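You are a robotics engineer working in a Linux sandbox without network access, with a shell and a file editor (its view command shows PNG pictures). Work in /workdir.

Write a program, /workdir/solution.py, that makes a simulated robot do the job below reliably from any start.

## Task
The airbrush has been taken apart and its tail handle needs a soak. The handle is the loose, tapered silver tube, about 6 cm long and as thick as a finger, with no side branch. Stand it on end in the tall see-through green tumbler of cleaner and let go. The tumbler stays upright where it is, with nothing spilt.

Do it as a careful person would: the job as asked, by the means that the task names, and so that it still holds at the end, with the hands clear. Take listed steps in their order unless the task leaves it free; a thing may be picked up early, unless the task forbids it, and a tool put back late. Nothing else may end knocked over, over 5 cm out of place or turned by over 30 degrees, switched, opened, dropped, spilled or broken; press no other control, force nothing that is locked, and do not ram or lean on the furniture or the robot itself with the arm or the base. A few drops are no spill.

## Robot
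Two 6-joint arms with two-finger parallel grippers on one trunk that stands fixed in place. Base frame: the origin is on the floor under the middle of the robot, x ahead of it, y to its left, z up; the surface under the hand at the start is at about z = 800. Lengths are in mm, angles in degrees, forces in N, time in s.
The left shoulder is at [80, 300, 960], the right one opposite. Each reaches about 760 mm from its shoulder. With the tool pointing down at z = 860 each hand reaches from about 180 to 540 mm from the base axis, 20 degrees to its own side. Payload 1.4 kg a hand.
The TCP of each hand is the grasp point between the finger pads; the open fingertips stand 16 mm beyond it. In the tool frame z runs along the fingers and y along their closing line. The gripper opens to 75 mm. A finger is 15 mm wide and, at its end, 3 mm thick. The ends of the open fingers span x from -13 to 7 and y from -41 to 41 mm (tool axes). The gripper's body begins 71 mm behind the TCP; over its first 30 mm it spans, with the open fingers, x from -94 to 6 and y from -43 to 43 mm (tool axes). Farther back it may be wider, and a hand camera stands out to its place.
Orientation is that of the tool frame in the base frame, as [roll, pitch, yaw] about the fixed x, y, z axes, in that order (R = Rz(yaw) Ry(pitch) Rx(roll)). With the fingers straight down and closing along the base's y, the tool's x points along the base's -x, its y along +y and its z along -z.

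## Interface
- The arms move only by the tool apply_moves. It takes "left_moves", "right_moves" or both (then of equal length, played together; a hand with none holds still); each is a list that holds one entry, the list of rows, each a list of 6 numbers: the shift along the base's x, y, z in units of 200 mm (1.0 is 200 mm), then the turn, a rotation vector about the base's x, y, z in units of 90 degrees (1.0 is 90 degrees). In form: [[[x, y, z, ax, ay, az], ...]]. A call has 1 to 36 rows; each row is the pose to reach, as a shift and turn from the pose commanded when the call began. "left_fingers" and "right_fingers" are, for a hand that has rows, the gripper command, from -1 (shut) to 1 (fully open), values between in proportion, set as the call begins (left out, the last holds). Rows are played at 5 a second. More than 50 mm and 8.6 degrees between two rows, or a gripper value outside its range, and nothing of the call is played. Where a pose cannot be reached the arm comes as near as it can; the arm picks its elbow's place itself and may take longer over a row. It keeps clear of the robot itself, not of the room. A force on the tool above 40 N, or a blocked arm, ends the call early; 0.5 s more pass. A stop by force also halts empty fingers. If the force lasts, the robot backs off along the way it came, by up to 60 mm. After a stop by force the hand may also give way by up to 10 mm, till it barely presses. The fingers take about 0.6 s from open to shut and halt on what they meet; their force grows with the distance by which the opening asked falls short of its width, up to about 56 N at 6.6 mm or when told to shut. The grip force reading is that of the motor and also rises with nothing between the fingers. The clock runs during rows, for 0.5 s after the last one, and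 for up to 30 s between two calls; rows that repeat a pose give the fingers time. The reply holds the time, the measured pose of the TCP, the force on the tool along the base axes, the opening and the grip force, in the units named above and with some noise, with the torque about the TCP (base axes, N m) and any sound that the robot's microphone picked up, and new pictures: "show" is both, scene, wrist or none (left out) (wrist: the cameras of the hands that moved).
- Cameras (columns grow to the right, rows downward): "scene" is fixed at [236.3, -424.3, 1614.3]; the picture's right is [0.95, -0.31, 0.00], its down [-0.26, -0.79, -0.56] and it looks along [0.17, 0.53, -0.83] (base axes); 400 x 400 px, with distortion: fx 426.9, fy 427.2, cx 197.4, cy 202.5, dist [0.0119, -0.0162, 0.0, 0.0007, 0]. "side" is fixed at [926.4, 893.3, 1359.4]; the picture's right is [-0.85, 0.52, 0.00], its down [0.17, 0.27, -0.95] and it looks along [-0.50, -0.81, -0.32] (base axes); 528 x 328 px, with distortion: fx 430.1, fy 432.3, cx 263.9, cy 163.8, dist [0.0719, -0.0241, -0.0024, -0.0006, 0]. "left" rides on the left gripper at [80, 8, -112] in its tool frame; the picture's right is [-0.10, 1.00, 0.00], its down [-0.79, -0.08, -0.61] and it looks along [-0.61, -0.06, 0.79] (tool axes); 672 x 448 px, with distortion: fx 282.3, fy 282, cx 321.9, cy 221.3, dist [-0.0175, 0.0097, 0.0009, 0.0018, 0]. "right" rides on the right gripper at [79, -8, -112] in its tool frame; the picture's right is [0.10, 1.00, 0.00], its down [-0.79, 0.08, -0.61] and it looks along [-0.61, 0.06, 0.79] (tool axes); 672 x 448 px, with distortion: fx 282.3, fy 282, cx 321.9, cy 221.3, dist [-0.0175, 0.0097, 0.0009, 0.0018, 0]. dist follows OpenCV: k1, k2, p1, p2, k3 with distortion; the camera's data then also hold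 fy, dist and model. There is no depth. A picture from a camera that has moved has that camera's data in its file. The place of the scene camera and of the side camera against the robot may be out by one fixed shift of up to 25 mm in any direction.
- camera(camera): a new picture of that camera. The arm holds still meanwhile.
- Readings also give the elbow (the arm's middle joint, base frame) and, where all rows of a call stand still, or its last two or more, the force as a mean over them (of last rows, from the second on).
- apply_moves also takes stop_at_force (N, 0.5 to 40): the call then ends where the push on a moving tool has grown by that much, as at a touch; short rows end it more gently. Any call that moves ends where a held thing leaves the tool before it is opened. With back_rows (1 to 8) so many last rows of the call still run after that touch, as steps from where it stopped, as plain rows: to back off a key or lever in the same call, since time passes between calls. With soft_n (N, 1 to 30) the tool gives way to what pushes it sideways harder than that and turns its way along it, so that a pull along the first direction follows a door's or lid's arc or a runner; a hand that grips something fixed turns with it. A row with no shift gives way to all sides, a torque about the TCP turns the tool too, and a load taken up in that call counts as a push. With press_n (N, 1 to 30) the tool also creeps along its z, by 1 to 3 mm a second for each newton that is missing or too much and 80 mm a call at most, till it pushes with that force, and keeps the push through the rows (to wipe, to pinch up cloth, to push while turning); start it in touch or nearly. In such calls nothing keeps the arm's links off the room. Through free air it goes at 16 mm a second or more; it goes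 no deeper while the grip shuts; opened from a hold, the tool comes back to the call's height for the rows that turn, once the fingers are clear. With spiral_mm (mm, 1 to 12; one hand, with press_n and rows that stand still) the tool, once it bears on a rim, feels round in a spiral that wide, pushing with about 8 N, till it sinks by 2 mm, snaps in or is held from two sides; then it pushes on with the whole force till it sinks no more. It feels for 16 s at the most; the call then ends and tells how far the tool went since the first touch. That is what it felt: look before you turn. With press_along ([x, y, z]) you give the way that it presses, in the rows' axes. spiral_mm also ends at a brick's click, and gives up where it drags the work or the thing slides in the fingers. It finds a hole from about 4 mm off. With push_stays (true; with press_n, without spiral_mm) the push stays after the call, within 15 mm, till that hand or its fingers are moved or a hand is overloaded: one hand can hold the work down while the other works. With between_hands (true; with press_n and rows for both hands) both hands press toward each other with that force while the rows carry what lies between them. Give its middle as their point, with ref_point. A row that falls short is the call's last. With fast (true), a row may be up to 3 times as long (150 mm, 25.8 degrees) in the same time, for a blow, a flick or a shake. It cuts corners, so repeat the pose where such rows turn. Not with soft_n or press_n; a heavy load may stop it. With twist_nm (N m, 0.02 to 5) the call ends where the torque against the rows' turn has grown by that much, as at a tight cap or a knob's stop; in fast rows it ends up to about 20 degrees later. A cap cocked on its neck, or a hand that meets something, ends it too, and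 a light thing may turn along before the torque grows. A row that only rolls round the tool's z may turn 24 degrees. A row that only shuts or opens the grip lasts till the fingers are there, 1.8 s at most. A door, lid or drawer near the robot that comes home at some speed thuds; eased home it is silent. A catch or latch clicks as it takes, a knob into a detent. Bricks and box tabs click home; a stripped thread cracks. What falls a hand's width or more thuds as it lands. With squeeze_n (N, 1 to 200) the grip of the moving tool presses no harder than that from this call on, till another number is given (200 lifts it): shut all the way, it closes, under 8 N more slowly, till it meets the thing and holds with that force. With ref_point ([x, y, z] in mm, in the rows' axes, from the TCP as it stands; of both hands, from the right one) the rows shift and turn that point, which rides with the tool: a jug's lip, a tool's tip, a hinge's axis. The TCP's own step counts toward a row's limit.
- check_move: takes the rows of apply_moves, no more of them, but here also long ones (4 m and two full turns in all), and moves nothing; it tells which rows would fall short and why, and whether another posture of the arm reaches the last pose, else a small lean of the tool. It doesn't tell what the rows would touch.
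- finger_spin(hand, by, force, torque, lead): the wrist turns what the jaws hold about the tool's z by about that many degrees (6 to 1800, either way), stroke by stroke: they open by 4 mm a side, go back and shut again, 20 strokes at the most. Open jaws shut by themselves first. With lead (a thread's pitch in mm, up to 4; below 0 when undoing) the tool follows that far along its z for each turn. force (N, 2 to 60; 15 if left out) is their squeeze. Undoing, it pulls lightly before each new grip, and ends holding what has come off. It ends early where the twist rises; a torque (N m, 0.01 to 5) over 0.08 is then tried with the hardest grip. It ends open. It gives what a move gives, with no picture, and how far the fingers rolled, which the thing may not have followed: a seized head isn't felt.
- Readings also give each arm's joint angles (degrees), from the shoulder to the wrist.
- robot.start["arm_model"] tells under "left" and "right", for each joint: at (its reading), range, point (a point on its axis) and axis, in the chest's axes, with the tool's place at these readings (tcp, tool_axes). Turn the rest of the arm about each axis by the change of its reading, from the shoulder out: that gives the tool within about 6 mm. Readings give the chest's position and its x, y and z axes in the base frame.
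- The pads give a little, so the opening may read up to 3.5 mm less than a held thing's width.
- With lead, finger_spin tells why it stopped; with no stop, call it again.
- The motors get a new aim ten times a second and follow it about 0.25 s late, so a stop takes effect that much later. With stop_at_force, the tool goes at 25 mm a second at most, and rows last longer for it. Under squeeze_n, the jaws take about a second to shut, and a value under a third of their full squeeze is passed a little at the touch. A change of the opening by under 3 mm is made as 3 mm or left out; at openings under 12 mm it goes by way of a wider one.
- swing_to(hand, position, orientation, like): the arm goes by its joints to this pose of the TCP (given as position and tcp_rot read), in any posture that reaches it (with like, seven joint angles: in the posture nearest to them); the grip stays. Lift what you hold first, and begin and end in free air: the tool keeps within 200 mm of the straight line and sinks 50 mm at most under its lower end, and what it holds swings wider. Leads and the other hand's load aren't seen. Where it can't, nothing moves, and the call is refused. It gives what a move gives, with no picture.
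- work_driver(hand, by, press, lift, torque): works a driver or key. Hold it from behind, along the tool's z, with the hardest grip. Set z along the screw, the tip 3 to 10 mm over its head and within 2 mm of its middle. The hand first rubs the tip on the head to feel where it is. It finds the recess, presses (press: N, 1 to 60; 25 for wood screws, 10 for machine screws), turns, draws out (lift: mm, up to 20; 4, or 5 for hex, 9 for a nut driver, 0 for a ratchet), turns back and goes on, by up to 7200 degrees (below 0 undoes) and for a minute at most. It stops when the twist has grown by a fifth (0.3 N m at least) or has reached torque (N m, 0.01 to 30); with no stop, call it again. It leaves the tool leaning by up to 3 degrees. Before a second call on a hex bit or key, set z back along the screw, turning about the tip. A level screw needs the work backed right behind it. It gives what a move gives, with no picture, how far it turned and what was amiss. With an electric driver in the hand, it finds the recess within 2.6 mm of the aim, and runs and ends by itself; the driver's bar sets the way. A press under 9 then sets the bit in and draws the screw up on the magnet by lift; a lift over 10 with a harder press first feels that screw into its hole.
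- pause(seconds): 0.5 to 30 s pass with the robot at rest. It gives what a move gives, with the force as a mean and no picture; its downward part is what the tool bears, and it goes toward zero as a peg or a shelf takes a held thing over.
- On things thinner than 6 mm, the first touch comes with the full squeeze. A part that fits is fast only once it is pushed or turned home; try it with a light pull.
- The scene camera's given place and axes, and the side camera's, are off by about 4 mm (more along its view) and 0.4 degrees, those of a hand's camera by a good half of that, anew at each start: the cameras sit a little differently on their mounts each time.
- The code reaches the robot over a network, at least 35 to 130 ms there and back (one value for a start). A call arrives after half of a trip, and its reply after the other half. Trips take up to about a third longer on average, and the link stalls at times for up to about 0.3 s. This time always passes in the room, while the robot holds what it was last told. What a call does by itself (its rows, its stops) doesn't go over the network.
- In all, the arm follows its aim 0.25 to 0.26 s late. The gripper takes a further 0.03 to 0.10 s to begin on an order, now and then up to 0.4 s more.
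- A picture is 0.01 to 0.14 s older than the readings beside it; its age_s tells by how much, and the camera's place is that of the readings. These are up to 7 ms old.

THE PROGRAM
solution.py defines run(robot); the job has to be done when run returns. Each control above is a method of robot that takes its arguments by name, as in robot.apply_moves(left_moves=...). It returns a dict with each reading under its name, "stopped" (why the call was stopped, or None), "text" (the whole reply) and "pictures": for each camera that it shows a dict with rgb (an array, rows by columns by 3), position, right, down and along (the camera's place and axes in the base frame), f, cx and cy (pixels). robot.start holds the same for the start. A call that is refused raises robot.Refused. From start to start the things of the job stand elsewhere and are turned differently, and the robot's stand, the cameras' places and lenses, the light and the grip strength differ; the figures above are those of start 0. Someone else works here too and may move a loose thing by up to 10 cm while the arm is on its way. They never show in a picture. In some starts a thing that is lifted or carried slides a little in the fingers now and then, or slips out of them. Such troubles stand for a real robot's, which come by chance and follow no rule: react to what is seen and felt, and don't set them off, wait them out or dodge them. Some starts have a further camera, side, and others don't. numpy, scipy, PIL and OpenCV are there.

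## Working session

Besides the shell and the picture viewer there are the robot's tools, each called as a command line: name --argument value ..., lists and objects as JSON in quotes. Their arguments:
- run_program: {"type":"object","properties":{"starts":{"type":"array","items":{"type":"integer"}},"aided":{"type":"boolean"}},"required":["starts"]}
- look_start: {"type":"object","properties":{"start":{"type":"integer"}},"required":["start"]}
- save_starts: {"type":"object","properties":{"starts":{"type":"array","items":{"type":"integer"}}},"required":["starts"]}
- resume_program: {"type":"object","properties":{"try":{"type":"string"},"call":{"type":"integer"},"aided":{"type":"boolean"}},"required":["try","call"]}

Start 0 reads:
time: 0.0
left_position: [398.5, 299.1, 884.8]
left_tcp_rot: [179.7, 0.4, 179.5]
left_ft_force: [0.2, 0.2, 0.1]
left_moment: [0.01, 0.02, 0.01]
left_grip_width: 75.0
left_gripper_force: 0.1
left_joint angles: [0.3, 26.6, 0.0, 93.3, 59.6, 90.3, -0.2]
left_elbow: [198.0, 299.0, 1196.0]
right_position: [397.0, -299.9, 884.4]
right_tcp_rot: [-179.6, 0.1, -179.5]
right_ft_force: [0.7, -0.2, -0.5]
right_moment: [0.01, -0.03, 0.01]
right_grip_width: 75.0
right_gripper_force: 0.0
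right_joint angles: [0.3, 26.7, 0.0, 93.4, 59.8, 90.4, -0.3]
right_elbow: [199.1, -299.0, 1196.0]
chest position: [-0.0, 0.0, 960.1]
chest axes: [[1.0, 0.0, 0.0], [0.0, 1.0, 0.0], [0.0, 0.0, 1.0]]
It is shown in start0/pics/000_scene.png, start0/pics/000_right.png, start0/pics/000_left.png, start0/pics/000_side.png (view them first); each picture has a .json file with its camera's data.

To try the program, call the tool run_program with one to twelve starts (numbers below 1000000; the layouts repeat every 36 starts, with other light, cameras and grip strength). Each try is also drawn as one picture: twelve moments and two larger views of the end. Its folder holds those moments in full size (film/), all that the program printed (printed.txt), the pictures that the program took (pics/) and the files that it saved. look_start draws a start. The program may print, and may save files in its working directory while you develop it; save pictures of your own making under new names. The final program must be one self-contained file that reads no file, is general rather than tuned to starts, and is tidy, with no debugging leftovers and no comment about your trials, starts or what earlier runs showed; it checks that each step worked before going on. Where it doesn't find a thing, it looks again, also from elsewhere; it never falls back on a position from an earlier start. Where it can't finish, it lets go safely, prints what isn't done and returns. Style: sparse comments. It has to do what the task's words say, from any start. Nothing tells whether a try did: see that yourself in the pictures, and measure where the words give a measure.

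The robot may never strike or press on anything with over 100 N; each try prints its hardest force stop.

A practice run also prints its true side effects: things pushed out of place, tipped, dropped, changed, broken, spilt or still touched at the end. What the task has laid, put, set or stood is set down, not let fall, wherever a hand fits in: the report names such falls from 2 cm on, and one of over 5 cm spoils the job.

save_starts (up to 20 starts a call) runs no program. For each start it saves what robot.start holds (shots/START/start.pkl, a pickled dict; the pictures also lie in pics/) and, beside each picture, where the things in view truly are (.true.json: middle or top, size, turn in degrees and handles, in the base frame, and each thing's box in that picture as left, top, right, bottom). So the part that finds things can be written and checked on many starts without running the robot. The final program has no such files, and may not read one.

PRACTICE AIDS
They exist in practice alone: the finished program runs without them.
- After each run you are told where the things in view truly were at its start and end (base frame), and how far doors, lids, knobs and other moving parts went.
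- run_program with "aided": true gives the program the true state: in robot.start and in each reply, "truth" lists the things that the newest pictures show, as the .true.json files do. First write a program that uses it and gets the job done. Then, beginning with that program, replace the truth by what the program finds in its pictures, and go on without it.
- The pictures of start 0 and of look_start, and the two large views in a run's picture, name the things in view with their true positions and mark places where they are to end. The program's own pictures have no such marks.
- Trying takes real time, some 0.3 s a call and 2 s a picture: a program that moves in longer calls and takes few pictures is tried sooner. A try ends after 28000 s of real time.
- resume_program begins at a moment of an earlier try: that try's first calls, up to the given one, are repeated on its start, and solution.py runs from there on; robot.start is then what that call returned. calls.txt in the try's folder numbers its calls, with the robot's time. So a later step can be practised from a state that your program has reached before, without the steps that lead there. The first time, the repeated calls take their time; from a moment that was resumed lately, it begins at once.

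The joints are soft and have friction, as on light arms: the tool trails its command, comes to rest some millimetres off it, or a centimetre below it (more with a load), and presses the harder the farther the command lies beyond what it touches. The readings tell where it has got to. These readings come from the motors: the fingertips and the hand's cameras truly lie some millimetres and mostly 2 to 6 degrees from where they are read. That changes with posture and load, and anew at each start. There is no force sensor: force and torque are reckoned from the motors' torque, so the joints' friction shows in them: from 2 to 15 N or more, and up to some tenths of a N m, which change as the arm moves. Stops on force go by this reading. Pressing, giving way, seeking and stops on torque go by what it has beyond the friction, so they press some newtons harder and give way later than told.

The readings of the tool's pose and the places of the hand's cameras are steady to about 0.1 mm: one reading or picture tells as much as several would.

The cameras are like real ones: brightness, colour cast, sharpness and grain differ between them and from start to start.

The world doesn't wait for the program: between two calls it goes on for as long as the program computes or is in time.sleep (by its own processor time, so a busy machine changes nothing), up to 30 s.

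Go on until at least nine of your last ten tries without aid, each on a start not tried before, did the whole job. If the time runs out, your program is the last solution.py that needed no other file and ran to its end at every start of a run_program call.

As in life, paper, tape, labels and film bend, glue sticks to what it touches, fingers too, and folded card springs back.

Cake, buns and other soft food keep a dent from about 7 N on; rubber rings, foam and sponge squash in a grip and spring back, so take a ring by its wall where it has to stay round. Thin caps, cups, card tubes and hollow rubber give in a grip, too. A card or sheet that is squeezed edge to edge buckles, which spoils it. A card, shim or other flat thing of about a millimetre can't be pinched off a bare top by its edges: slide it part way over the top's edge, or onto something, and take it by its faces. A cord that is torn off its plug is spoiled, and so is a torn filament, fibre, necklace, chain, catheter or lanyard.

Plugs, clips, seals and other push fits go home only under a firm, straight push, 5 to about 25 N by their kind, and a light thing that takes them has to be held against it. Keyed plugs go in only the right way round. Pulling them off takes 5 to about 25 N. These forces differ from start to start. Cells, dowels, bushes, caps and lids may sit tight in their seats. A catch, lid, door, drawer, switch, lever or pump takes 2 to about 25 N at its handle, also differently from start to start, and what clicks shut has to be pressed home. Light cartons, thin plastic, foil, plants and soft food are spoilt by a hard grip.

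```bash
cd /workdir; ls -laR . | head -50; for f in start0/pics/*.json; do echo $f; cat $f; echo; done; nproc; free -g; python3 -V; pip list 2>/dev/null | head -50
```

```text
.:
total 16
drwxr-xr-x  4 agent agent 4096 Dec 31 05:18 .
drwxr-xr-x 22 root  root  4096 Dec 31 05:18 ..
drwxr-xr-x  2 agent agent 4096 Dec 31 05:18 pics
drwxr-xr-x  3 agent agent 4096 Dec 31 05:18 start0

./pics:
total 8
drwxr-xr-x 2 agent agent 4096 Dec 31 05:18 .
drwxr-xr-x 4 agent agent 4096 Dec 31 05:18 ..

./start0:
total 12
drwxr-xr-x 3 agent agent 4096 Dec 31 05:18 .
drwxr-xr-x 4 agent agent 4096 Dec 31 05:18 ..
drwxr-xr-x 2 agent agent 4096 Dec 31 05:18 pics

./start0/pics:
total 1292
drwxr-xr-x 2 agent agent   4096 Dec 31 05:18 .
drwxr-xr-x 3 agent agent   4096 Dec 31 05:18 ..
-rw-r--r-- 1 agent agent    272 Jan  1  1970 000_left.json
-rw-r--r-- 1 agent agent 367524 Jan  1  1970 000_left.png
-rw-r--r-- 1 agent agent    275 Jan  1  1970 000_right.json
-rw-r--r-- 1 agent agent 337536 Jan  1  1970 000_right.png
-rw-r--r-- 1 agent agent    272 Jan  1  1970 000_scene.json
-rw-r--r-- 1 agent agent 292228 Jan  1  1970 000_scene.png
-rw-r--r-- 1 agent agent    273 Jan  1  1970 000_side.json
-rw-r--r-- 1 agent agent 291945 Jan  1  1970 000_side.png
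start0/pics/000_left.json
{"position": [318.9, 306.8, 997.3], "right": [0.1066, 0.9943, 0.004], "down": [0.7816, -0.0863, 0.6177], "along": [0.6146, -0.0627, -0.7864], "f": 282.3, "cx": 321.9, "cy": 221.3, "fy": 282.0, "dist": [-0.0175, 0.0097, 0.0009, 0.0018, 0], "model": "radial", "age_s": 0.03}
start0/pics/000_right.json
{"position": [317.0, -306.6, 995.9], "right": [-0.1069, 0.9943, -0.0093], "down": [0.7858, 0.0902, 0.6119], "along": [0.6091, 0.0582, -0.7909], "f": 282.3, "cx": 321.9, "cy": 221.3, "fy": 282.0, "dist": [-0.0175, 0.0097, 0.0009, 0.0018, 0], "model": "radial", "age_s": 0.037}
start0/pics/000_scene.json
{"position": [236.3, -424.3, 1614.3], "right": [0.9503, -0.3114, 0.0], "down": [-0.2584, -0.7885, -0.5582], "along": [0.1738, 0.5304, -0.8297], "f": 426.9, "cx": 197.4, "cy": 202.5, "fy": 427.2, "dist": [0.0119, -0.0162, 0.0, 0.0007, 0], "model": "radial", "age_s": 0.021}
start0/pics/000_side.json
{"position": [926.4, 893.3, 1359.4], "right": [-0.852, 0.5236, 0.0], "down": [0.167, 0.2718, -0.9477], "along": [-0.4962, -0.8075, -0.319], "f": 430.1, "cx": 263.9, "cy": 163.8, "fy": 432.3, "dist": [0.0719, -0.0241, -0.0024, -0.0006, 0], "model": "radial", "age_s": 0.036}
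2
               total        used        free      shared  buff/cache   available
Mem:               3           0           3           0           0           3
Swap:              0           0           0
Python 3.13.15
```

View /workdir/start0/pics/000_scene.png

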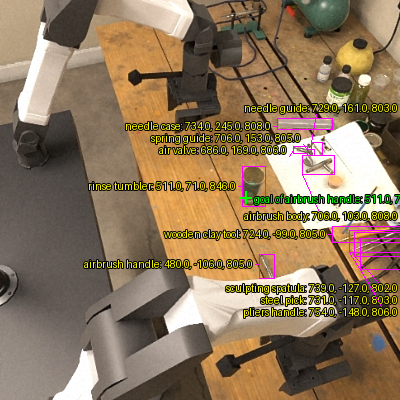

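View /workdir/start0/pics/000_right.png

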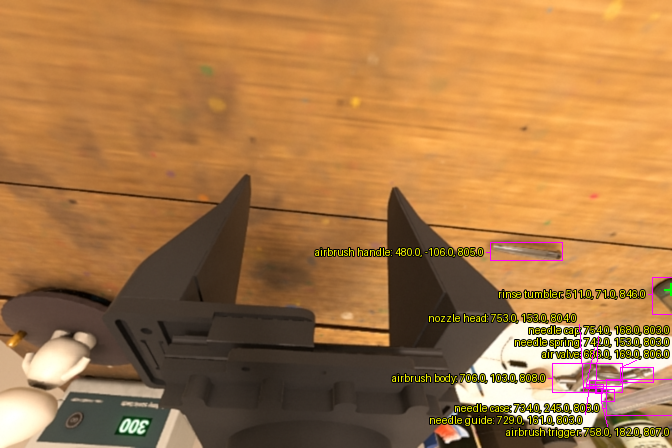

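View /workdir/start0/pics/000_left.png

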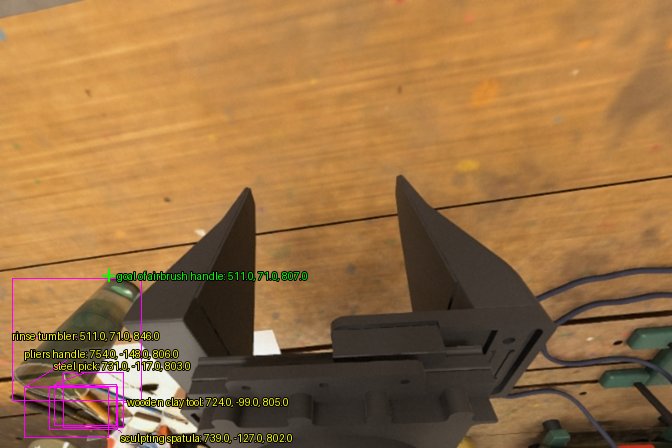

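View /workdir/start0/pics/000_side.png

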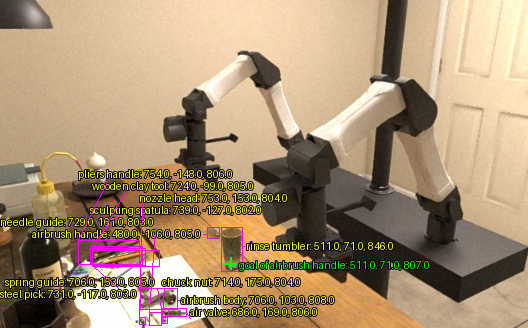

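save_starts --starts '[0,1,2,3,4,5,6,7,8,9,10,11,12,13,14,15,16,17]'

```text
shots/0: start.pkl, pics/000_scene.true.json, pics/000_right.true.json, pics/000_left.true.json, pics/000_side.true.json
shots/1: start.pkl, pics/000_scene.true.json, pics/000_right.true.json, pics/000_left.true.json, pics/000_side.true.json
shots/2: start.pkl, pics/000_scene.true.json, pics/000_right.true.json, pics/000_left.true.json, pics/000_side.true.json
shots/3: start.pkl, pics/000_scene.true.json, pics/000_right.true.json, pics/000_left.true.json, pics/000_side.true.json
shots/4: start.pkl, pics/000_scene.true.json, pics/000_right.true.json, pics/000_left.true.json, pics/000_side.true.json
shots/5: start.pkl, pics/000_scene.true.json, pics/000_right.true.json, pics/000_left.true.json, pics/000_side.true.json
shots/6: start.pkl, pics/000_scene.true.json, pics/000_right.true.json, pics/000_left.true.json, pics/000_side.true.json
shots/7: start.pkl, pics/000_scene.true.json, pics/000_right.true.json, pics/000_left.true.json, pics/000_side.true.json
shots/8: start.pkl, pics/000_scene.true.json, pics/000_right.true.json, pics/000_left.true.json, pics/000_side.true.json
shots/9: start.pkl, pics/000_scene.true.json, pics/000_right.true.json, pics/000_left.true.json, pics/000_side.true.json
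shots/10: start.pkl, pics/000_scene.true.json, pics/000_right.true.json, pics/000_left.true.json, pics/000_side.true.json
shots/11: start.pkl, pics/000_scene.true.json, pics/000_right.true.json, pics/000_left.true.json, pics/000_side.true.json
shots/12: start.pkl, pics/000_scene.true.json, pics/000_right.true.json, pics/000_left.true.json, pics/000_side.true.json
shots/13: start.pkl, pics/000_scene.true.json, pics/000_right.true.json, pics/000_left.true.json, pics/000_side.true.json
shots/14: start.pkl, pics/000_scene.true.json, pics/000_right.true.json, pics/000_left.true.json, pics/000_side.true.json
shots/15: start.pkl, pics/000_scene.true.json, pics/000_right.true.json, pics/000_left.true.json, pics/000_side.true.json
shots/16: start.pkl, pics/000_scene.true.json, pics/000_right.true.json, pics/000_left.true.json, pics/000_side.true.json
shots/17: start.pkl, pics/000_scene.true.json, pics/000_right.true.json, pics/000_left.true.json, pics/000_side.true.json
```

```bash
cd /workdir; ls -R shots/0 shots/1; cat shots/0/pics/000_scene.true.json; python3 -c "
import pickle
d=pickle.load(open('shots/0/start.pkl','rb'))
for k,v in d.items():
    if k=='pictures':
        for c,p in v.items(): print(c,{a:(b if a!='rgb' else b.shape) for a,b in p.items()})
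    else: print(k,':',v)
"; python3 -c "
import numpy,scipy,cv2,PIL;print(numpy.__version__,scipy.__version__,cv2.__version__,PIL.__version__)
import pkgutil; print([m.name for m in pkgutil.iter_modules() if 'site-packages' in str(m.module_finder)])"; which gcc g++ cc clang
```

```text
shots/0:
pics
start.pkl

shots/0/pics:
000_left.json
000_left.png
000_left.true.json
000_right.json
000_right.png
000_right.true.json
000_scene.json
000_scene.png
000_scene.true.json
000_side.json
000_side.png
000_side.true.json

shots/1:
pics
start.pkl

shots/1/pics:
000_left.json
000_left.png
000_left.true.json
000_right.json
000_right.png
000_right.true.json
000_scene.json
000_scene.png
000_scene.true.json
000_side.json
000_side.png
000_side.true.json
{"time_s": 0.0, "things": [{"name": "airbrush handle", "centre": [480.0, -106.0, 805.0], "size": [12.0, 12.0, 62.0], "yaw": 0.0, "tilt": 93, "foot_top_z": [798.0, 813.0], "box": [259, 254, 274, 278]}, {"name": "rinse tumbler", "centre": [511.0, 71.0, 846.0], "size": [49.0, 49.0, 92.0], "yaw": 109.0, "tilt": 0, "foot_top_z": [800.0, 892.0], "box": [242, 166, 265, 206]}, {"name": "air valve", "centre": [686.0, 169.0, 806.0], "size": [11.0, 11.0, 36.0], "yaw": 51.0, "tilt": 89, "foot_top_z": [800.0, 812.0], "box": [293, 146, 307, 153]}, {"name": "needle case", "centre": [734.0, 245.0, 808.0], "size": [19.0, 16.0, 136.0], "yaw": 69.0, "tilt": 90, "foot_top_z": [800.0, 816.0], "box": [277, 118, 332, 129]}, {"name": "chuck nut", "centre": [714.0, 175.0, 804.0], "size": [7.0, 7.0, 11.0], "yaw": 179.0, "tilt": 90, "foot_top_z": [801.0, 808.0]}, {"name": "spring guide", "centre": [706.0, 153.0, 805.0], "size": [9.0, 9.0, 14.0], "yaw": 9.0, "tilt": 90, "foot_top_z": [799.0, 811.0], "box": [307, 149, 314, 155]}, {"name": "needle guide", "centre": [729.0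, 161.0, 803.0], "size": [6.0, 5.0, 43.0], "yaw": -174.0, "tilt": 90, "foot_top_z": [800.0, 806.0], "box": [311, 142, 322, 155]}, {"name": "airbrush body", "centre": [706.0, 103.0, 808.0], "size": [65.0, 24.0, 74.0], "yaw": 101.0, "tilt": 91, "foot_top_z": [792.0, 825.0], "box": [302, 155, 334, 174]}, {"name": "needle spring", "centre": [742.0, 153.0, 803.0], "size": [5.0, 5.0, 21.0], "yaw": 8.0, "tilt": 90, "foot_top_z": [801.0, 806.0]}, {"name": "airbrush trigger", "centre": [758.0, 182.0, 807.0], "size": [12.0, 11.0, 14.0], "yaw": -90.0, "tilt": 0, "foot_top_z": [801.0, 814.0]}, {"name": "needle cap", "centre": [754.0, 168.0, 803.0], "size": [7.0, 7.0, 5.0], "yaw": -90.0, "tilt": 0, "foot_top_z": [801.0, 806.0]}, {"name": "sculpting spatula", "centre": [739.0, -127.0, 802.0], "size": [8.0, 4.0, 142.0], "yaw": -84.0, "tilt": 90, "foot_top_z": [800.0, 804.0], "box": [354, 232, 402, 256]}, {"name": "nozzle head", "centre": [753.0, 153.0, 804.0], "size": [7.0, 6.0, 16.0], "yaw": -169.0, "tilt": 90, "foot_top_z": [801.0, 807.0]}, {"name": "wooden clay tool", "centre": [724.0, -99.0, 805.0], "size": [14.0, 11.0, 172.0], "yaw": -94.0, "tilt": 90, "foot_top_z": [799.0, 811.0], "box": [332, 226, 402, 242]}, {"name": "steel pick", "centre": [731.0, -117.0, 803.0], "size": [6.0, 7.0, 135.0], "yaw": -85.0, "tilt": 90, "foot_top_z": [799.0, 806.0], "box": [349, 230, 402, 252]}, {"name": "pliers handle", "centre": [754.0, -148.0, 806.0], "moves": "turns", "axis": [0.0, 0.0, -1.0], "pivot": [789.0, -146.0, 800.0], "now": -0.0, "shut_open": [0.0, 28.0], "box": [360, 238, 402, 269]}]}stopped : None
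text : time: 0.0
left_position: [398.5, 299.1, 884.8]
left_tcp_rot: [179.7, 0.4, 179.5]
left_ft_force: [0.2, 0.2, 0.1]
left_moment: [0.01, 0.02, 0.01]
left_grip_width: 75.0
left_gripper_force: 0.1
left_joint angles: [0.3, 26.6, 0.0, 93.3, 59.6, 90.3, -0.2]
left_elbow: [198.0, 299.0, 1196.0]
right_position: [397.0, -299.9, 884.4]
right_tcp_rot: [-179.6, 0.1, -179.5]
right_ft_force: [0.7, -0.2, -0.5]
right_moment: [0.01, -0.03, 0.01]
right_grip_width: 75.0
right_gripper_force: 0.0
right_joint angles: [0.3, 26.7, 0.0, 93.4, 59.8, 90.4, -0.3]
right_elbow: [199.1, -299.0, 1196.0]
chest position: [-0.0, 0.0, 960.1]
chest axes: [[1.0, 0.0, 0.0], [0.0, 1.0, 0.0], [0.0, 0.0, 1.0]]
time : 0.0
left_position : [398.5, 299.1, 884.8]
left_tcp_rot : [179.7, 0.4, 179.5]
left_ft_force : [0.2, 0.2, 0.1]
left_moment : [0.01, 0.02, 0.01]
left_grip_width : 75.0
left_gripper_force : 0.1
left_joint angles : [0.3, 26.6, 0.0, 93.3, 59.6, 90.3, -0.2]
left_elbow : [198.0, 299.0, 1196.0]
right_position : [397.0, -299.9, 884.4]
right_tcp_rot : [-179.6, 0.1, -179.5]
right_ft_force : [0.7, -0.2, -0.5]
right_moment : [0.01, -0.03, 0.01]
right_grip_width : 75.0
right_gripper_force : 0.0
right_joint angles : [0.3, 26.7, 0.0, 93.4, 59.8, 90.4, -0.3]
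right_elbow : [199.1, -299.0, 1196.0]
chest position : [-0.0, 0.0, 960.1]
chest axes : [[1.0, 0.0, 0.0], [0.0, 1.0, 0.0], [0.0, 0.0, 1.0]]
scene {'position': array([ 236.3, -424.3, 1614.3]), 'right': array([ 0.9503, -0.3114,  0.    ]), 'down': array([-0.2584, -0.7885, -0.5582]), 'along': array([ 0.1738,  0.5304, -0.8297]), 'f': 426.9, 'cx': 197.4, 'cy': 202.5, 'fy': 427.2, 'dist': array([ 0.0119, -0.0162,  0.    ,  0.0007,  0.    ]), 'model': 'radial', 'age_s': 0.021, 'rgb': (400, 400, 3)}
right {'position': array([ 317. , -306.6,  995.9]), 'right': array([-0.1069,  0.9943, -0.0093]), 'down': array([0.7858, 0.0902, 0.6119]), 'along': array([ 0.6091,  0.0582, -0.7909]), 'f': 282.3, 'cx': 321.9, 'cy': 221.3, 'fy': 282.0, 'dist': array([-0.0175,  0.0097,  0.0009,  0.0018,  0.    ]), 'model': 'radial', 'age_s': 0.037, 'rgb': (448, 672, 3)}
left {'position': array([318.9, 306.8, 997.3]), 'right': array([0.1066, 0.9943, 0.004 ]), 'down': array([ 0.7816, -0.0863,  0.6177]), 'along': array([ 0.6146, -0.0627, -0.7864]), 'f': 282.3, 'cx': 321.9, 'cy': 221.3, 'fy': 282.0, 'dist': array([-0.0175,  0.0097,  0.0009,  0.0018,  0.    ]), 'model': 'radial', 'age_s': 0.03, 'rgb': (448, 672, 3)}
side {'position': array([ 926.4,  893.3, 1359.4]), 'right': array([-0.852 ,  0.5236,  0.    ]), 'down': array([ 0.167 ,  0.2718, -0.9477]), 'along': array([-0.4962, -0.8075, -0.319 ]), 'f': 430.1, 'cx': 263.9, 'cy': 163.8, 'fy': 432.3, 'dist': array([ 0.0719, -0.0241, -0.0024, -0.0006,  0.    ]), 'model': 'radial', 'age_s': 0.036, 'rgb': (328, 528, 3)}
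arm_model : {'left': {'at': [0.31, 26.64, 0.0, 93.32, 59.59, 90.27, -0.23], 'range': [[-148.0, 173.0], [-88.0, 118.0], [0.0, 0.0], [2.0, 175.0], [-88.0, 88.0], [2.0, 178.0], [-118.0, 118.0]], 'point': [[60.0, 300.0, -40.9], [80.0, 299.9, 0.0], [80.0, 299.9, 0.0], [198.4, 299.2, 236.0], [440.6, 297.9, 165.6], [480.7, 297.7, 91.9], [441.5, 298.1, 56.3]], 'axis': [[0.0, 0.0, -1.0], [0.0054, 1.0, 0.0], [0.0, 0.0, 0.0], [0.0054, 1.0, 0.0], [0.0054, 1.0, 0.0], [1.0, -0.0054, 0.0078], [-0.0078, -0.0046, 1.0]], 'slides': [False, False, False, False, False, False, False], 'tcp': [398.5, 299.1, -75.1], 'tool_axes': [[-0.9999, 0.0095, -0.0078], [0.0095, 0.9999, 0.0047], [0.0078, 0.0046, -1.0]]}, 'right': {'at': [0.28, 26.71, 0.0, 93.41, 59.82, 90.43, -0.25], 'range': [[-148.0, 173.0], [-88.0, 118.0], [0.0, 0.0], [2.0, 175.0], [-88.0, 88.0], [2.0, 178.0], [-118.0, 118.0]], 'point': [[60.0, -300.0, -40.9], [80.0, -299.9, 0.0], [80.0, -299.9, 0.0], [198.7, -299.3, 235.8], [440.7, -298.1, 164.8], [480.3, -298.0, 90.8], [440.8, -298.4, 55.5]], 'axis': [[0.0, 0.0, 1.0], [-0.0049, 1.0, 0.0], [0.0, 0.0, 0.0], [-0.0049, 1.0, 0.0], [-0.0049, 1.0, 0.0], [-1.0, -0.0049, -0.0011], [0.0012, -0.0075, -1.0]], 'slides': [False, False, False, False, False, False, False], 'tcp': [397.0, -299.8, -75.6], 'tool_axes': [[-1.0, -0.0093, -0.0011], [-0.0092, 0.9999, -0.0075], [0.0012, -0.0075, -1.0]]}}
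2.3.5 1.16.1 4.12.0 12.3.0
['OpenGL', 'PIL', 'absl', 'etils', 'fsspec', 'glfw', 'importlib_resources', 'mujoco', 'numpy', 'scipy', 'typing_extensions', 'zipp']which: no gcc in (/usr/local/sbin:/usr/local/bin:/usr/sbin:/usr/bin:/sbin:/bin)
which: no g++ in (/usr/local/sbin:/usr/local/bin:/usr/sbin:/usr/bin:/sbin:/bin)
which: no cc in (/usr/local/sbin:/usr/local/bin:/usr/sbin:/usr/bin:/sbin:/bin)
which: no clang in (/usr/local/sbin:/usr/local/bin:/usr/sbin:/usr/bin:/sbin:/bin)
```

```bash
cd /workdir; mkdir -p dev view; cat > dev/list.py <<'E'
import json,pickle,glob,sys,os
import numpy as np
for s in sorted(int(x) for x in os.listdir('shots')):
    T={}
    for f in glob.glob(f'shots/{s}/pics/*.true.json'):
        for t in json.load(open(f))['things']:
            T.setdefault(t['name'],dict(t,cams=[]))
            if 'box' in t: T[t['name']]['cams'].append(f.split('_')[-1].split('.')[0])
    d=pickle.load(open(f'shots/{s}/start.pkl','rb'))
    h=T.get('airbrush handle',{});c=T.get('rinse tumbler',{})
    print(s,'H',h.get('centre'),h.get('size'),h.get('yaw'),h.get('tilt'),h.get('cams'),'T',c.get('centre'),c.get('size'),c.get('cams'),'scene',d['pictures']['scene']['position'],d['pictures']['scene']['rgb'].shape,d['pictures']['left']['rgb'].shape,d['pictures']['left']['f'],'side' in d['pictures'], d['left_position'],d['right_position'],d['chest position'])
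    print('     ',[(n,t['centre'][:2]) for n,t in T.items() if t['centre'][0]<660 and n not in('airbrush handle','rinse tumbler')])
E
python3 dev/list.py
cat > dev/mont.py <<'E'
import sys,cv2,numpy as np
def mont(files,out,cols,scale=1.0):
    ims=[cv2.imread(f) if isinstance(f,str) else f for f in files]
    ims=[cv2.resize(i,None,fx=scale,fy=scale,interpolation=cv2.INTER_AREA if scale<1 else cv2.INTER_CUBIC) for i in ims]
    h=max(i.shape[0] for i in ims);w=max(i.shape[1] for i in ims)
    rows=(len(ims)+cols-1)//cols
    M=np.zeros((rows*h,cols*w,3),np.uint8)
    for k,i in enumerate(ims):
        M[k//cols*h:k//cols*h+i.shape[0],k%cols*w:k%cols*w+i.shape[1]]=i
    cv2.imwrite(out,M)
if __name__=='__main__':
    mont(sys.argv[4:],sys.argv[1],int(sys.argv[2]),float(sys.argv[3]))
E
python3 dev/mont.py view/a.png 4 1 $(for s in 0 1 2 3 4 5 6 7 8 9 10 11; do echo shots/$s/pics/000_scene.png; done)
```

```text
0 H [480.0, -106.0, 805.0] [12.0, 12.0, 62.0] 0.0 93 ['side', 'scene', 'right'] T [511.0, 71.0, 846.0] [49.0, 49.0, 92.0] ['side', 'scene', 'right', 'left'] scene [ 236.3 -424.3 1614.3] (400, 400, 3) (448, 672, 3) 282.3 True [398.5, 299.1, 884.8] [397.0, -299.9, 884.4] [-0.0, 0.0, 960.1]
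      []
1 H [530.0, -56.0, 805.0] [12.0, 12.0, 62.0] 0.0 93 ['side', 'scene', 'right', 'left'] T [480.0, 172.0, 846.0] [49.0, 49.0, 92.0] ['side', 'scene', 'left'] scene [-173.4 -715.8 2211.6] (400, 400, 3) (448, 672, 3) 282.3 True [397.4, 299.7, 885.0] [396.2, -300.7, 883.9] [-0.1, -0.0, 960.0]
      [('top drawer', [518.0, -400.0])]
2 H [580.0, -106.0, 805.0] [12.0, 12.0, 62.0] 0.0 93 ['side', 'scene', 'left'] T [446.0, 0.0, 846.0] [49.0, 49.0, 92.0] ['side', 'scene', 'right', 'left'] scene [  91.9 -381.8 1591.1] (400, 400, 3) (448, 672, 3) 282.3 True [396.4, 302.9, 884.7] [396.5, -303.0, 884.4] [0.2, 0.2, 959.9]
      [('top drawer', [568.0, -450.0])]
3 H [530.0, -106.0, 805.0] [12.0, 12.0, 62.0] 0.0 93 ['side', 'scene', 'right', 'left'] T [588.0, -54.0, 846.0] [49.0, 49.0, 92.0] ['side', 'scene', 'right', 'left'] scene [ 267.3  664.1 1876.7] (400, 400, 3) (448, 672, 3) 282.3 True [399.5, 299.9, 885.1] [398.1, -299.8, 884.3] [-0.1, -0.1, 959.9]
      [('top drawer', [518.0, -450.0])]
4 H [580.0, -106.0, 805.0] [12.0, 12.0, 62.0] 0.0 93 ['side', 'scene', 'left'] T [478.0, 61.0, 846.0] [49.0, 49.0, 92.0] ['side', 'scene', 'right', 'left'] scene [ 254.8  412.5 1620.6] (400, 400, 3) (448, 672, 3) 282.3 True [399.0, 298.6, 885.2] [397.6, -299.9, 884.3] [0.1, -0.0, 960.0]
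      [('top drawer', [568.0, -450.0])]
5 H [530.0, -56.0, 805.0] [12.0, 12.0, 62.0] 0.0 93 ['side', 'scene', 'right', 'left'] T [435.0, -2.0, 846.0] [49.0, 49.0, 92.0] ['side', 'scene', 'right', 'left'] scene [ 199.   452.1 1594.3] (400, 400, 3) (448, 672, 3) 282.3 True [396.4, 300.5, 885.2] [393.5, -299.7, 884.2] [0.1, 0.1, 959.9]
      [('top drawer', [518.0, -400.0])]
6 H [530.0, -106.0, 805.0] [12.0, 12.0, 62.0] 0.0 93 ['side', 'scene', 'right', 'left'] T [477.0, -25.0, 846.0] [49.0, 49.0, 92.0] ['side', 'scene', 'right', 'left'] scene [ 963.2  312.4 1369.3] (400, 400, 3) (448, 672, 3) 282.3 True [398.7, 297.3, 885.3] [396.2, -299.5, 884.6] [-0.1, -0.1, 960.1]
      [('top drawer', [518.0, -450.0])]
7 H [530.0, -106.0, 805.0] [12.0, 12.0, 62.0] 0.0 93 ['side', 'scene', 'right', 'left'] T [551.0, 131.0, 846.0] [49.0, 49.0, 92.0] ['side', 'scene', 'right', 'left'] scene [ 111.2  305.6 1622.1] (400, 400, 3) (448, 672, 3) 282.3 True [394.1, 300.0, 889.7] [397.3, -299.6, 883.2] [-0.1, 0.1, 959.8]
      [('top drawer', [518.0, -450.0])]
8 H [480.0, -56.0, 805.0] [12.0, 12.0, 62.0] 0.0 93 ['side', 'scene', 'right', 'left'] T [443.0, 116.0, 846.0] [49.0, 49.0, 92.0] ['side', 'scene', 'left'] scene [ 186.2  453.5 1603.7] (400, 400, 3) (448, 672, 3) 282.3 True [397.7, 303.2, 885.0] [396.6, -303.0, 884.2] [-0.2, -0.2, 960.1]
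      [('top drawer', [468.0, -400.0])]
9 H [530.0, -56.0, 805.0] [12.0, 12.0, 62.0] 0.0 93 ['side', 'scene', 'right', 'left'] T [605.0, 170.0, 846.0] [49.0, 49.0, 92.0] ['side', 'scene', 'left'] scene [ 777.2 -419.5 1559.7] (400, 400, 3) (448, 672, 3) 282.3 True [397.8, 302.9, 885.2] [397.3, -300.3, 884.2] [-0.0, 0.1, 960.0]
      [('top drawer', [518.0, -400.0])]
10 H [530.0, -6.0, 805.0] [12.0, 12.0, 62.0] 0.0 93 ['side', 'scene', 'right', 'left'] T [415.0, 221.0, 846.0] [49.0, 49.0, 92.0] ['side', 'scene', 'left'] scene [ 599.9 -554.9 1454.7] (400, 400, 3) (448, 672, 3) 282.3 True [398.2, 297.6, 885.7] [399.1, -297.4, 884.4] [0.1, 0.0, 960.1]
      [('top drawer', [518.0, -350.0])]
11 H [480.0, -106.0, 805.0] [12.0, 12.0, 62.0] 0.0 93 ['side', 'scene', 'right'] T [557.0, -30.0, 846.0] [49.0, 49.0, 92.0] ['side', 'scene', 'right', 'left'] scene [ 137.3 -343.1 1623.7] (400, 400, 3) (448, 672, 3) 282.3 True [397.3, 299.8, 884.8] [397.0, -300.2, 884.5] [-0.0, -0.1, 959.8]
      []
12 H [530.0, -56.0, 805.0] [12.0, 12.0, 62.0] 0.0 93 ['side', 'scene', 'right', 'left'] T [470.0, 67.0, 846.0] [49.0, 49.0, 92.0] ['side', 'scene', 'left'] scene [ 581.5 -395.1 1619.7] (400, 400, 3) (448, 672, 3) 282.3 True [398.3, 299.2, 885.4] [398.1, -300.1, 884.1] [-0.2, 0.1, 960.1]
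      [('top drawer', [518.0, -400.0])]
13 H [480.0, -6.0, 805.0] [12.0, 12.0, 62.0] 0.0 93 ['side', 'scene', 'right', 'left'] T [478.0, 159.0, 846.0] [49.0, 49.0, 92.0] ['side', 'scene', 'left'] scene [ 926.2  120.2 1503. ] (400, 400, 3) (448, 672, 3) 282.3 True [396.8, 300.6, 884.5] [397.1, -300.5, 884.6] [-0.0, -0.1, 960.0]
      [('top drawer', [468.0, -350.0])]
14 H [530.0, -6.0, 805.0] [12.0, 12.0, 62.0] 0.0 93 ['side', 'scene', 'right', 'left'] T [477.0, 140.0, 846.0] [49.0, 49.0, 92.0] ['side', 'scene', 'left'] scene [ 802.4 -704.4 1747.1] (400, 400, 3) (448, 672, 3) 282.3 True [396.8, 302.1, 884.4] [396.1, -297.6, 884.1] [0.0, -0.1, 959.9]
      [('top drawer', [518.0, -350.0])]
15 H [530.0, -106.0, 805.0] [12.0, 12.0, 62.0] 0.0 93 ['side', 'scene', 'right'] T [508.0, -8.0, 846.0] [49.0, 49.0, 92.0] ['side', 'scene', 'right', 'left'] scene [ 119.   434.9 1562.3] (400, 400, 3) (448, 672, 3) 282.3 True [399.4, 302.7, 885.7] [398.4, -299.3, 884.4] [-0.1, -0.0, 959.9]
      [('top drawer', [518.0, -450.0])]
16 H [530.0, -106.0, 805.0] [12.0, 12.0, 62.0] 0.0 93 ['side', 'scene', 'right', 'left'] T [611.0, -1.0, 846.0] [49.0, 49.0, 92.0] ['side', 'scene', 'right', 'left'] scene [ 587.5  519.4 1550.2] (400, 400, 3) (448, 672, 3) 282.3 True [398.7, 299.4, 884.7] [397.6, -299.3, 884.3] [-0.1, 0.2, 960.1]
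      [('top drawer', [518.0, -450.0])]
17 H [530.0, -56.0, 805.0] [12.0, 12.0, 62.0] 0.0 93 ['side', 'scene', 'right', 'left'] T [481.0, 168.0, 846.0] [49.0, 49.0, 92.0] ['side', 'scene', 'left'] scene [ 602.1 -586.6 1428.9] (400, 400, 3) (448, 672, 3) 282.3 True [396.9, 300.4, 885.8] [398.7, -300.0, 884.8] [0.1, 0.2, 960.1]
      [('top drawer', [518.0, -400.0])]
```

View /workdir/view/a.png

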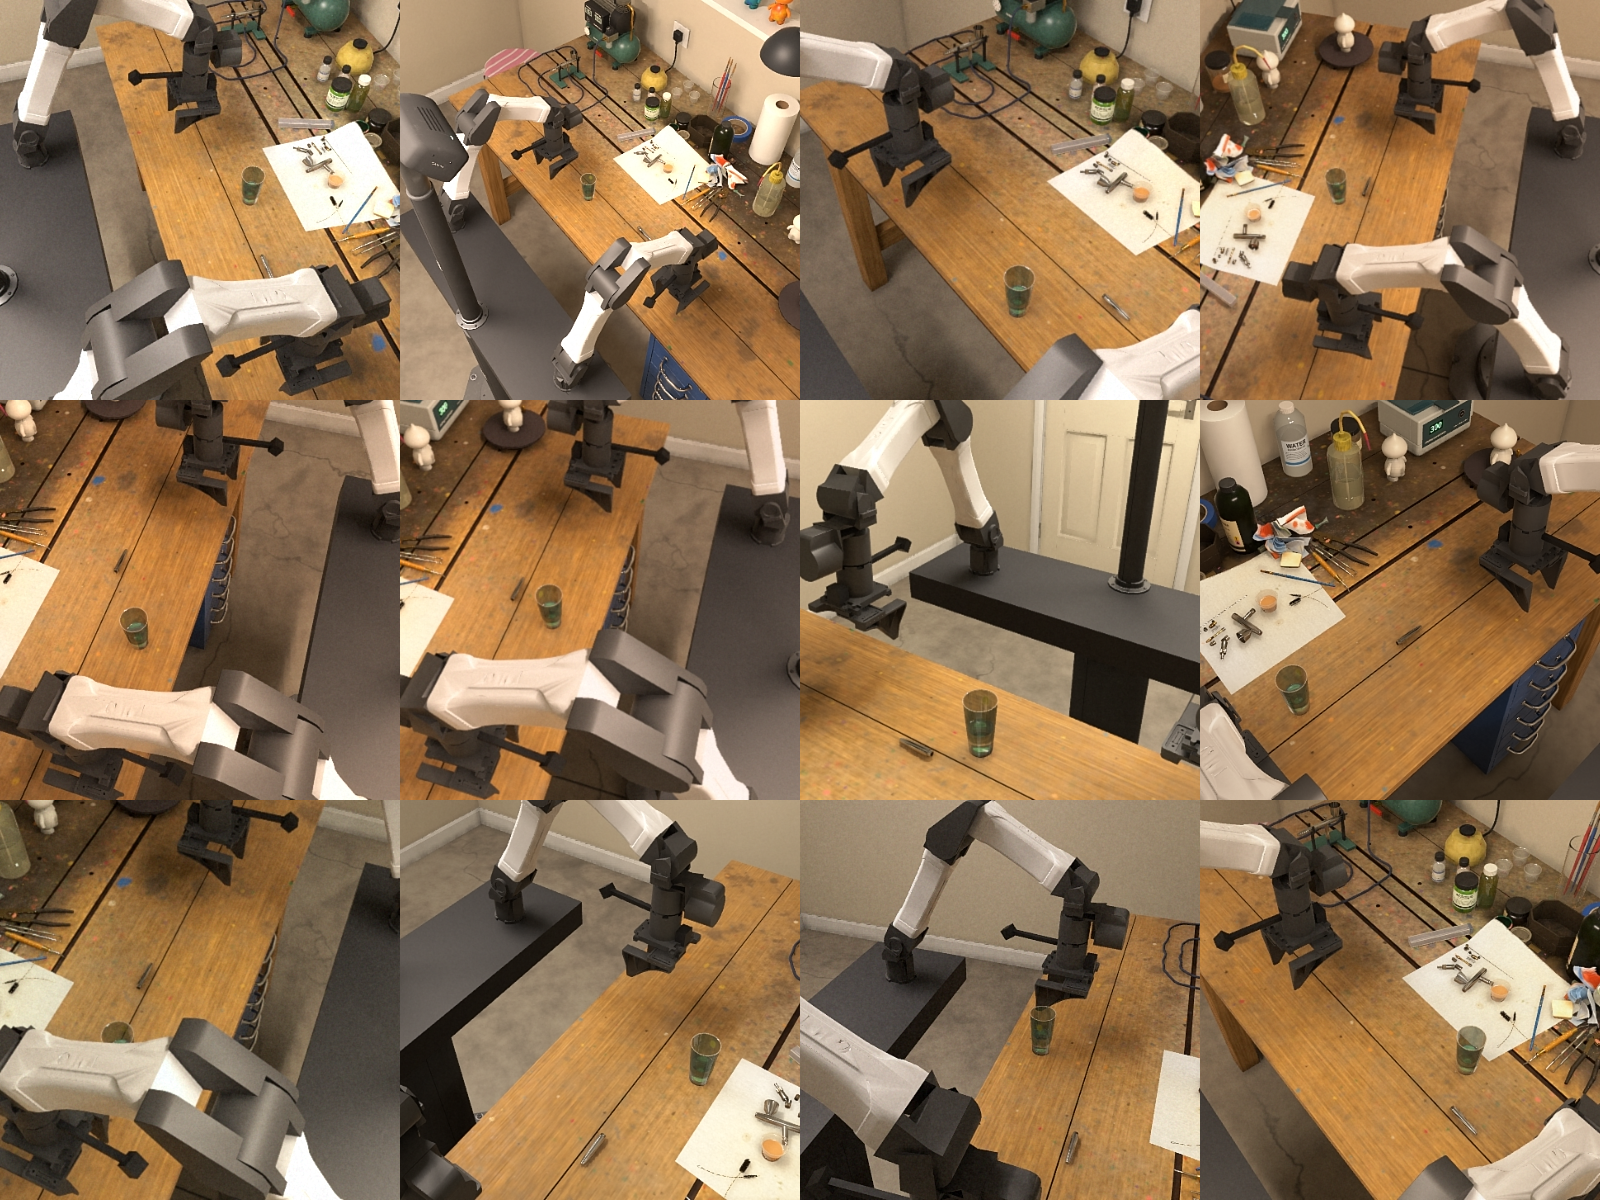

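```bash
cd /workdir; python3 dev/mont.py view/a.png 2 1 shots/10/pics/000_left.png shots/1/pics/000_left.png shots/8/pics/000_left.png shots/11/pics/000_right.png
python3 - <<'E'
import cv2,sys
sys.path.insert(0,'dev')
from mont import mont
def crop(f,x0,y0,x1,y1,s): 
    return cv2.resize(cv2.imread(f)[y0:y1,x0:x1],None,fx=s,fy=s,interpolation=cv2.INTER_CUBIC)
mont([crop('shots/6/pics/000_scene.png',80,275,220,375,5),crop('shots/11/pics/000_right.png',460,200,600,300,5),crop('shots/6/pics/000_scene.png',0,50,150,250,3),crop('shots/2/pics/000_scene.png',10,30,210,230,3)],'view/b.png',2)
E
```

```text
(no output)
```

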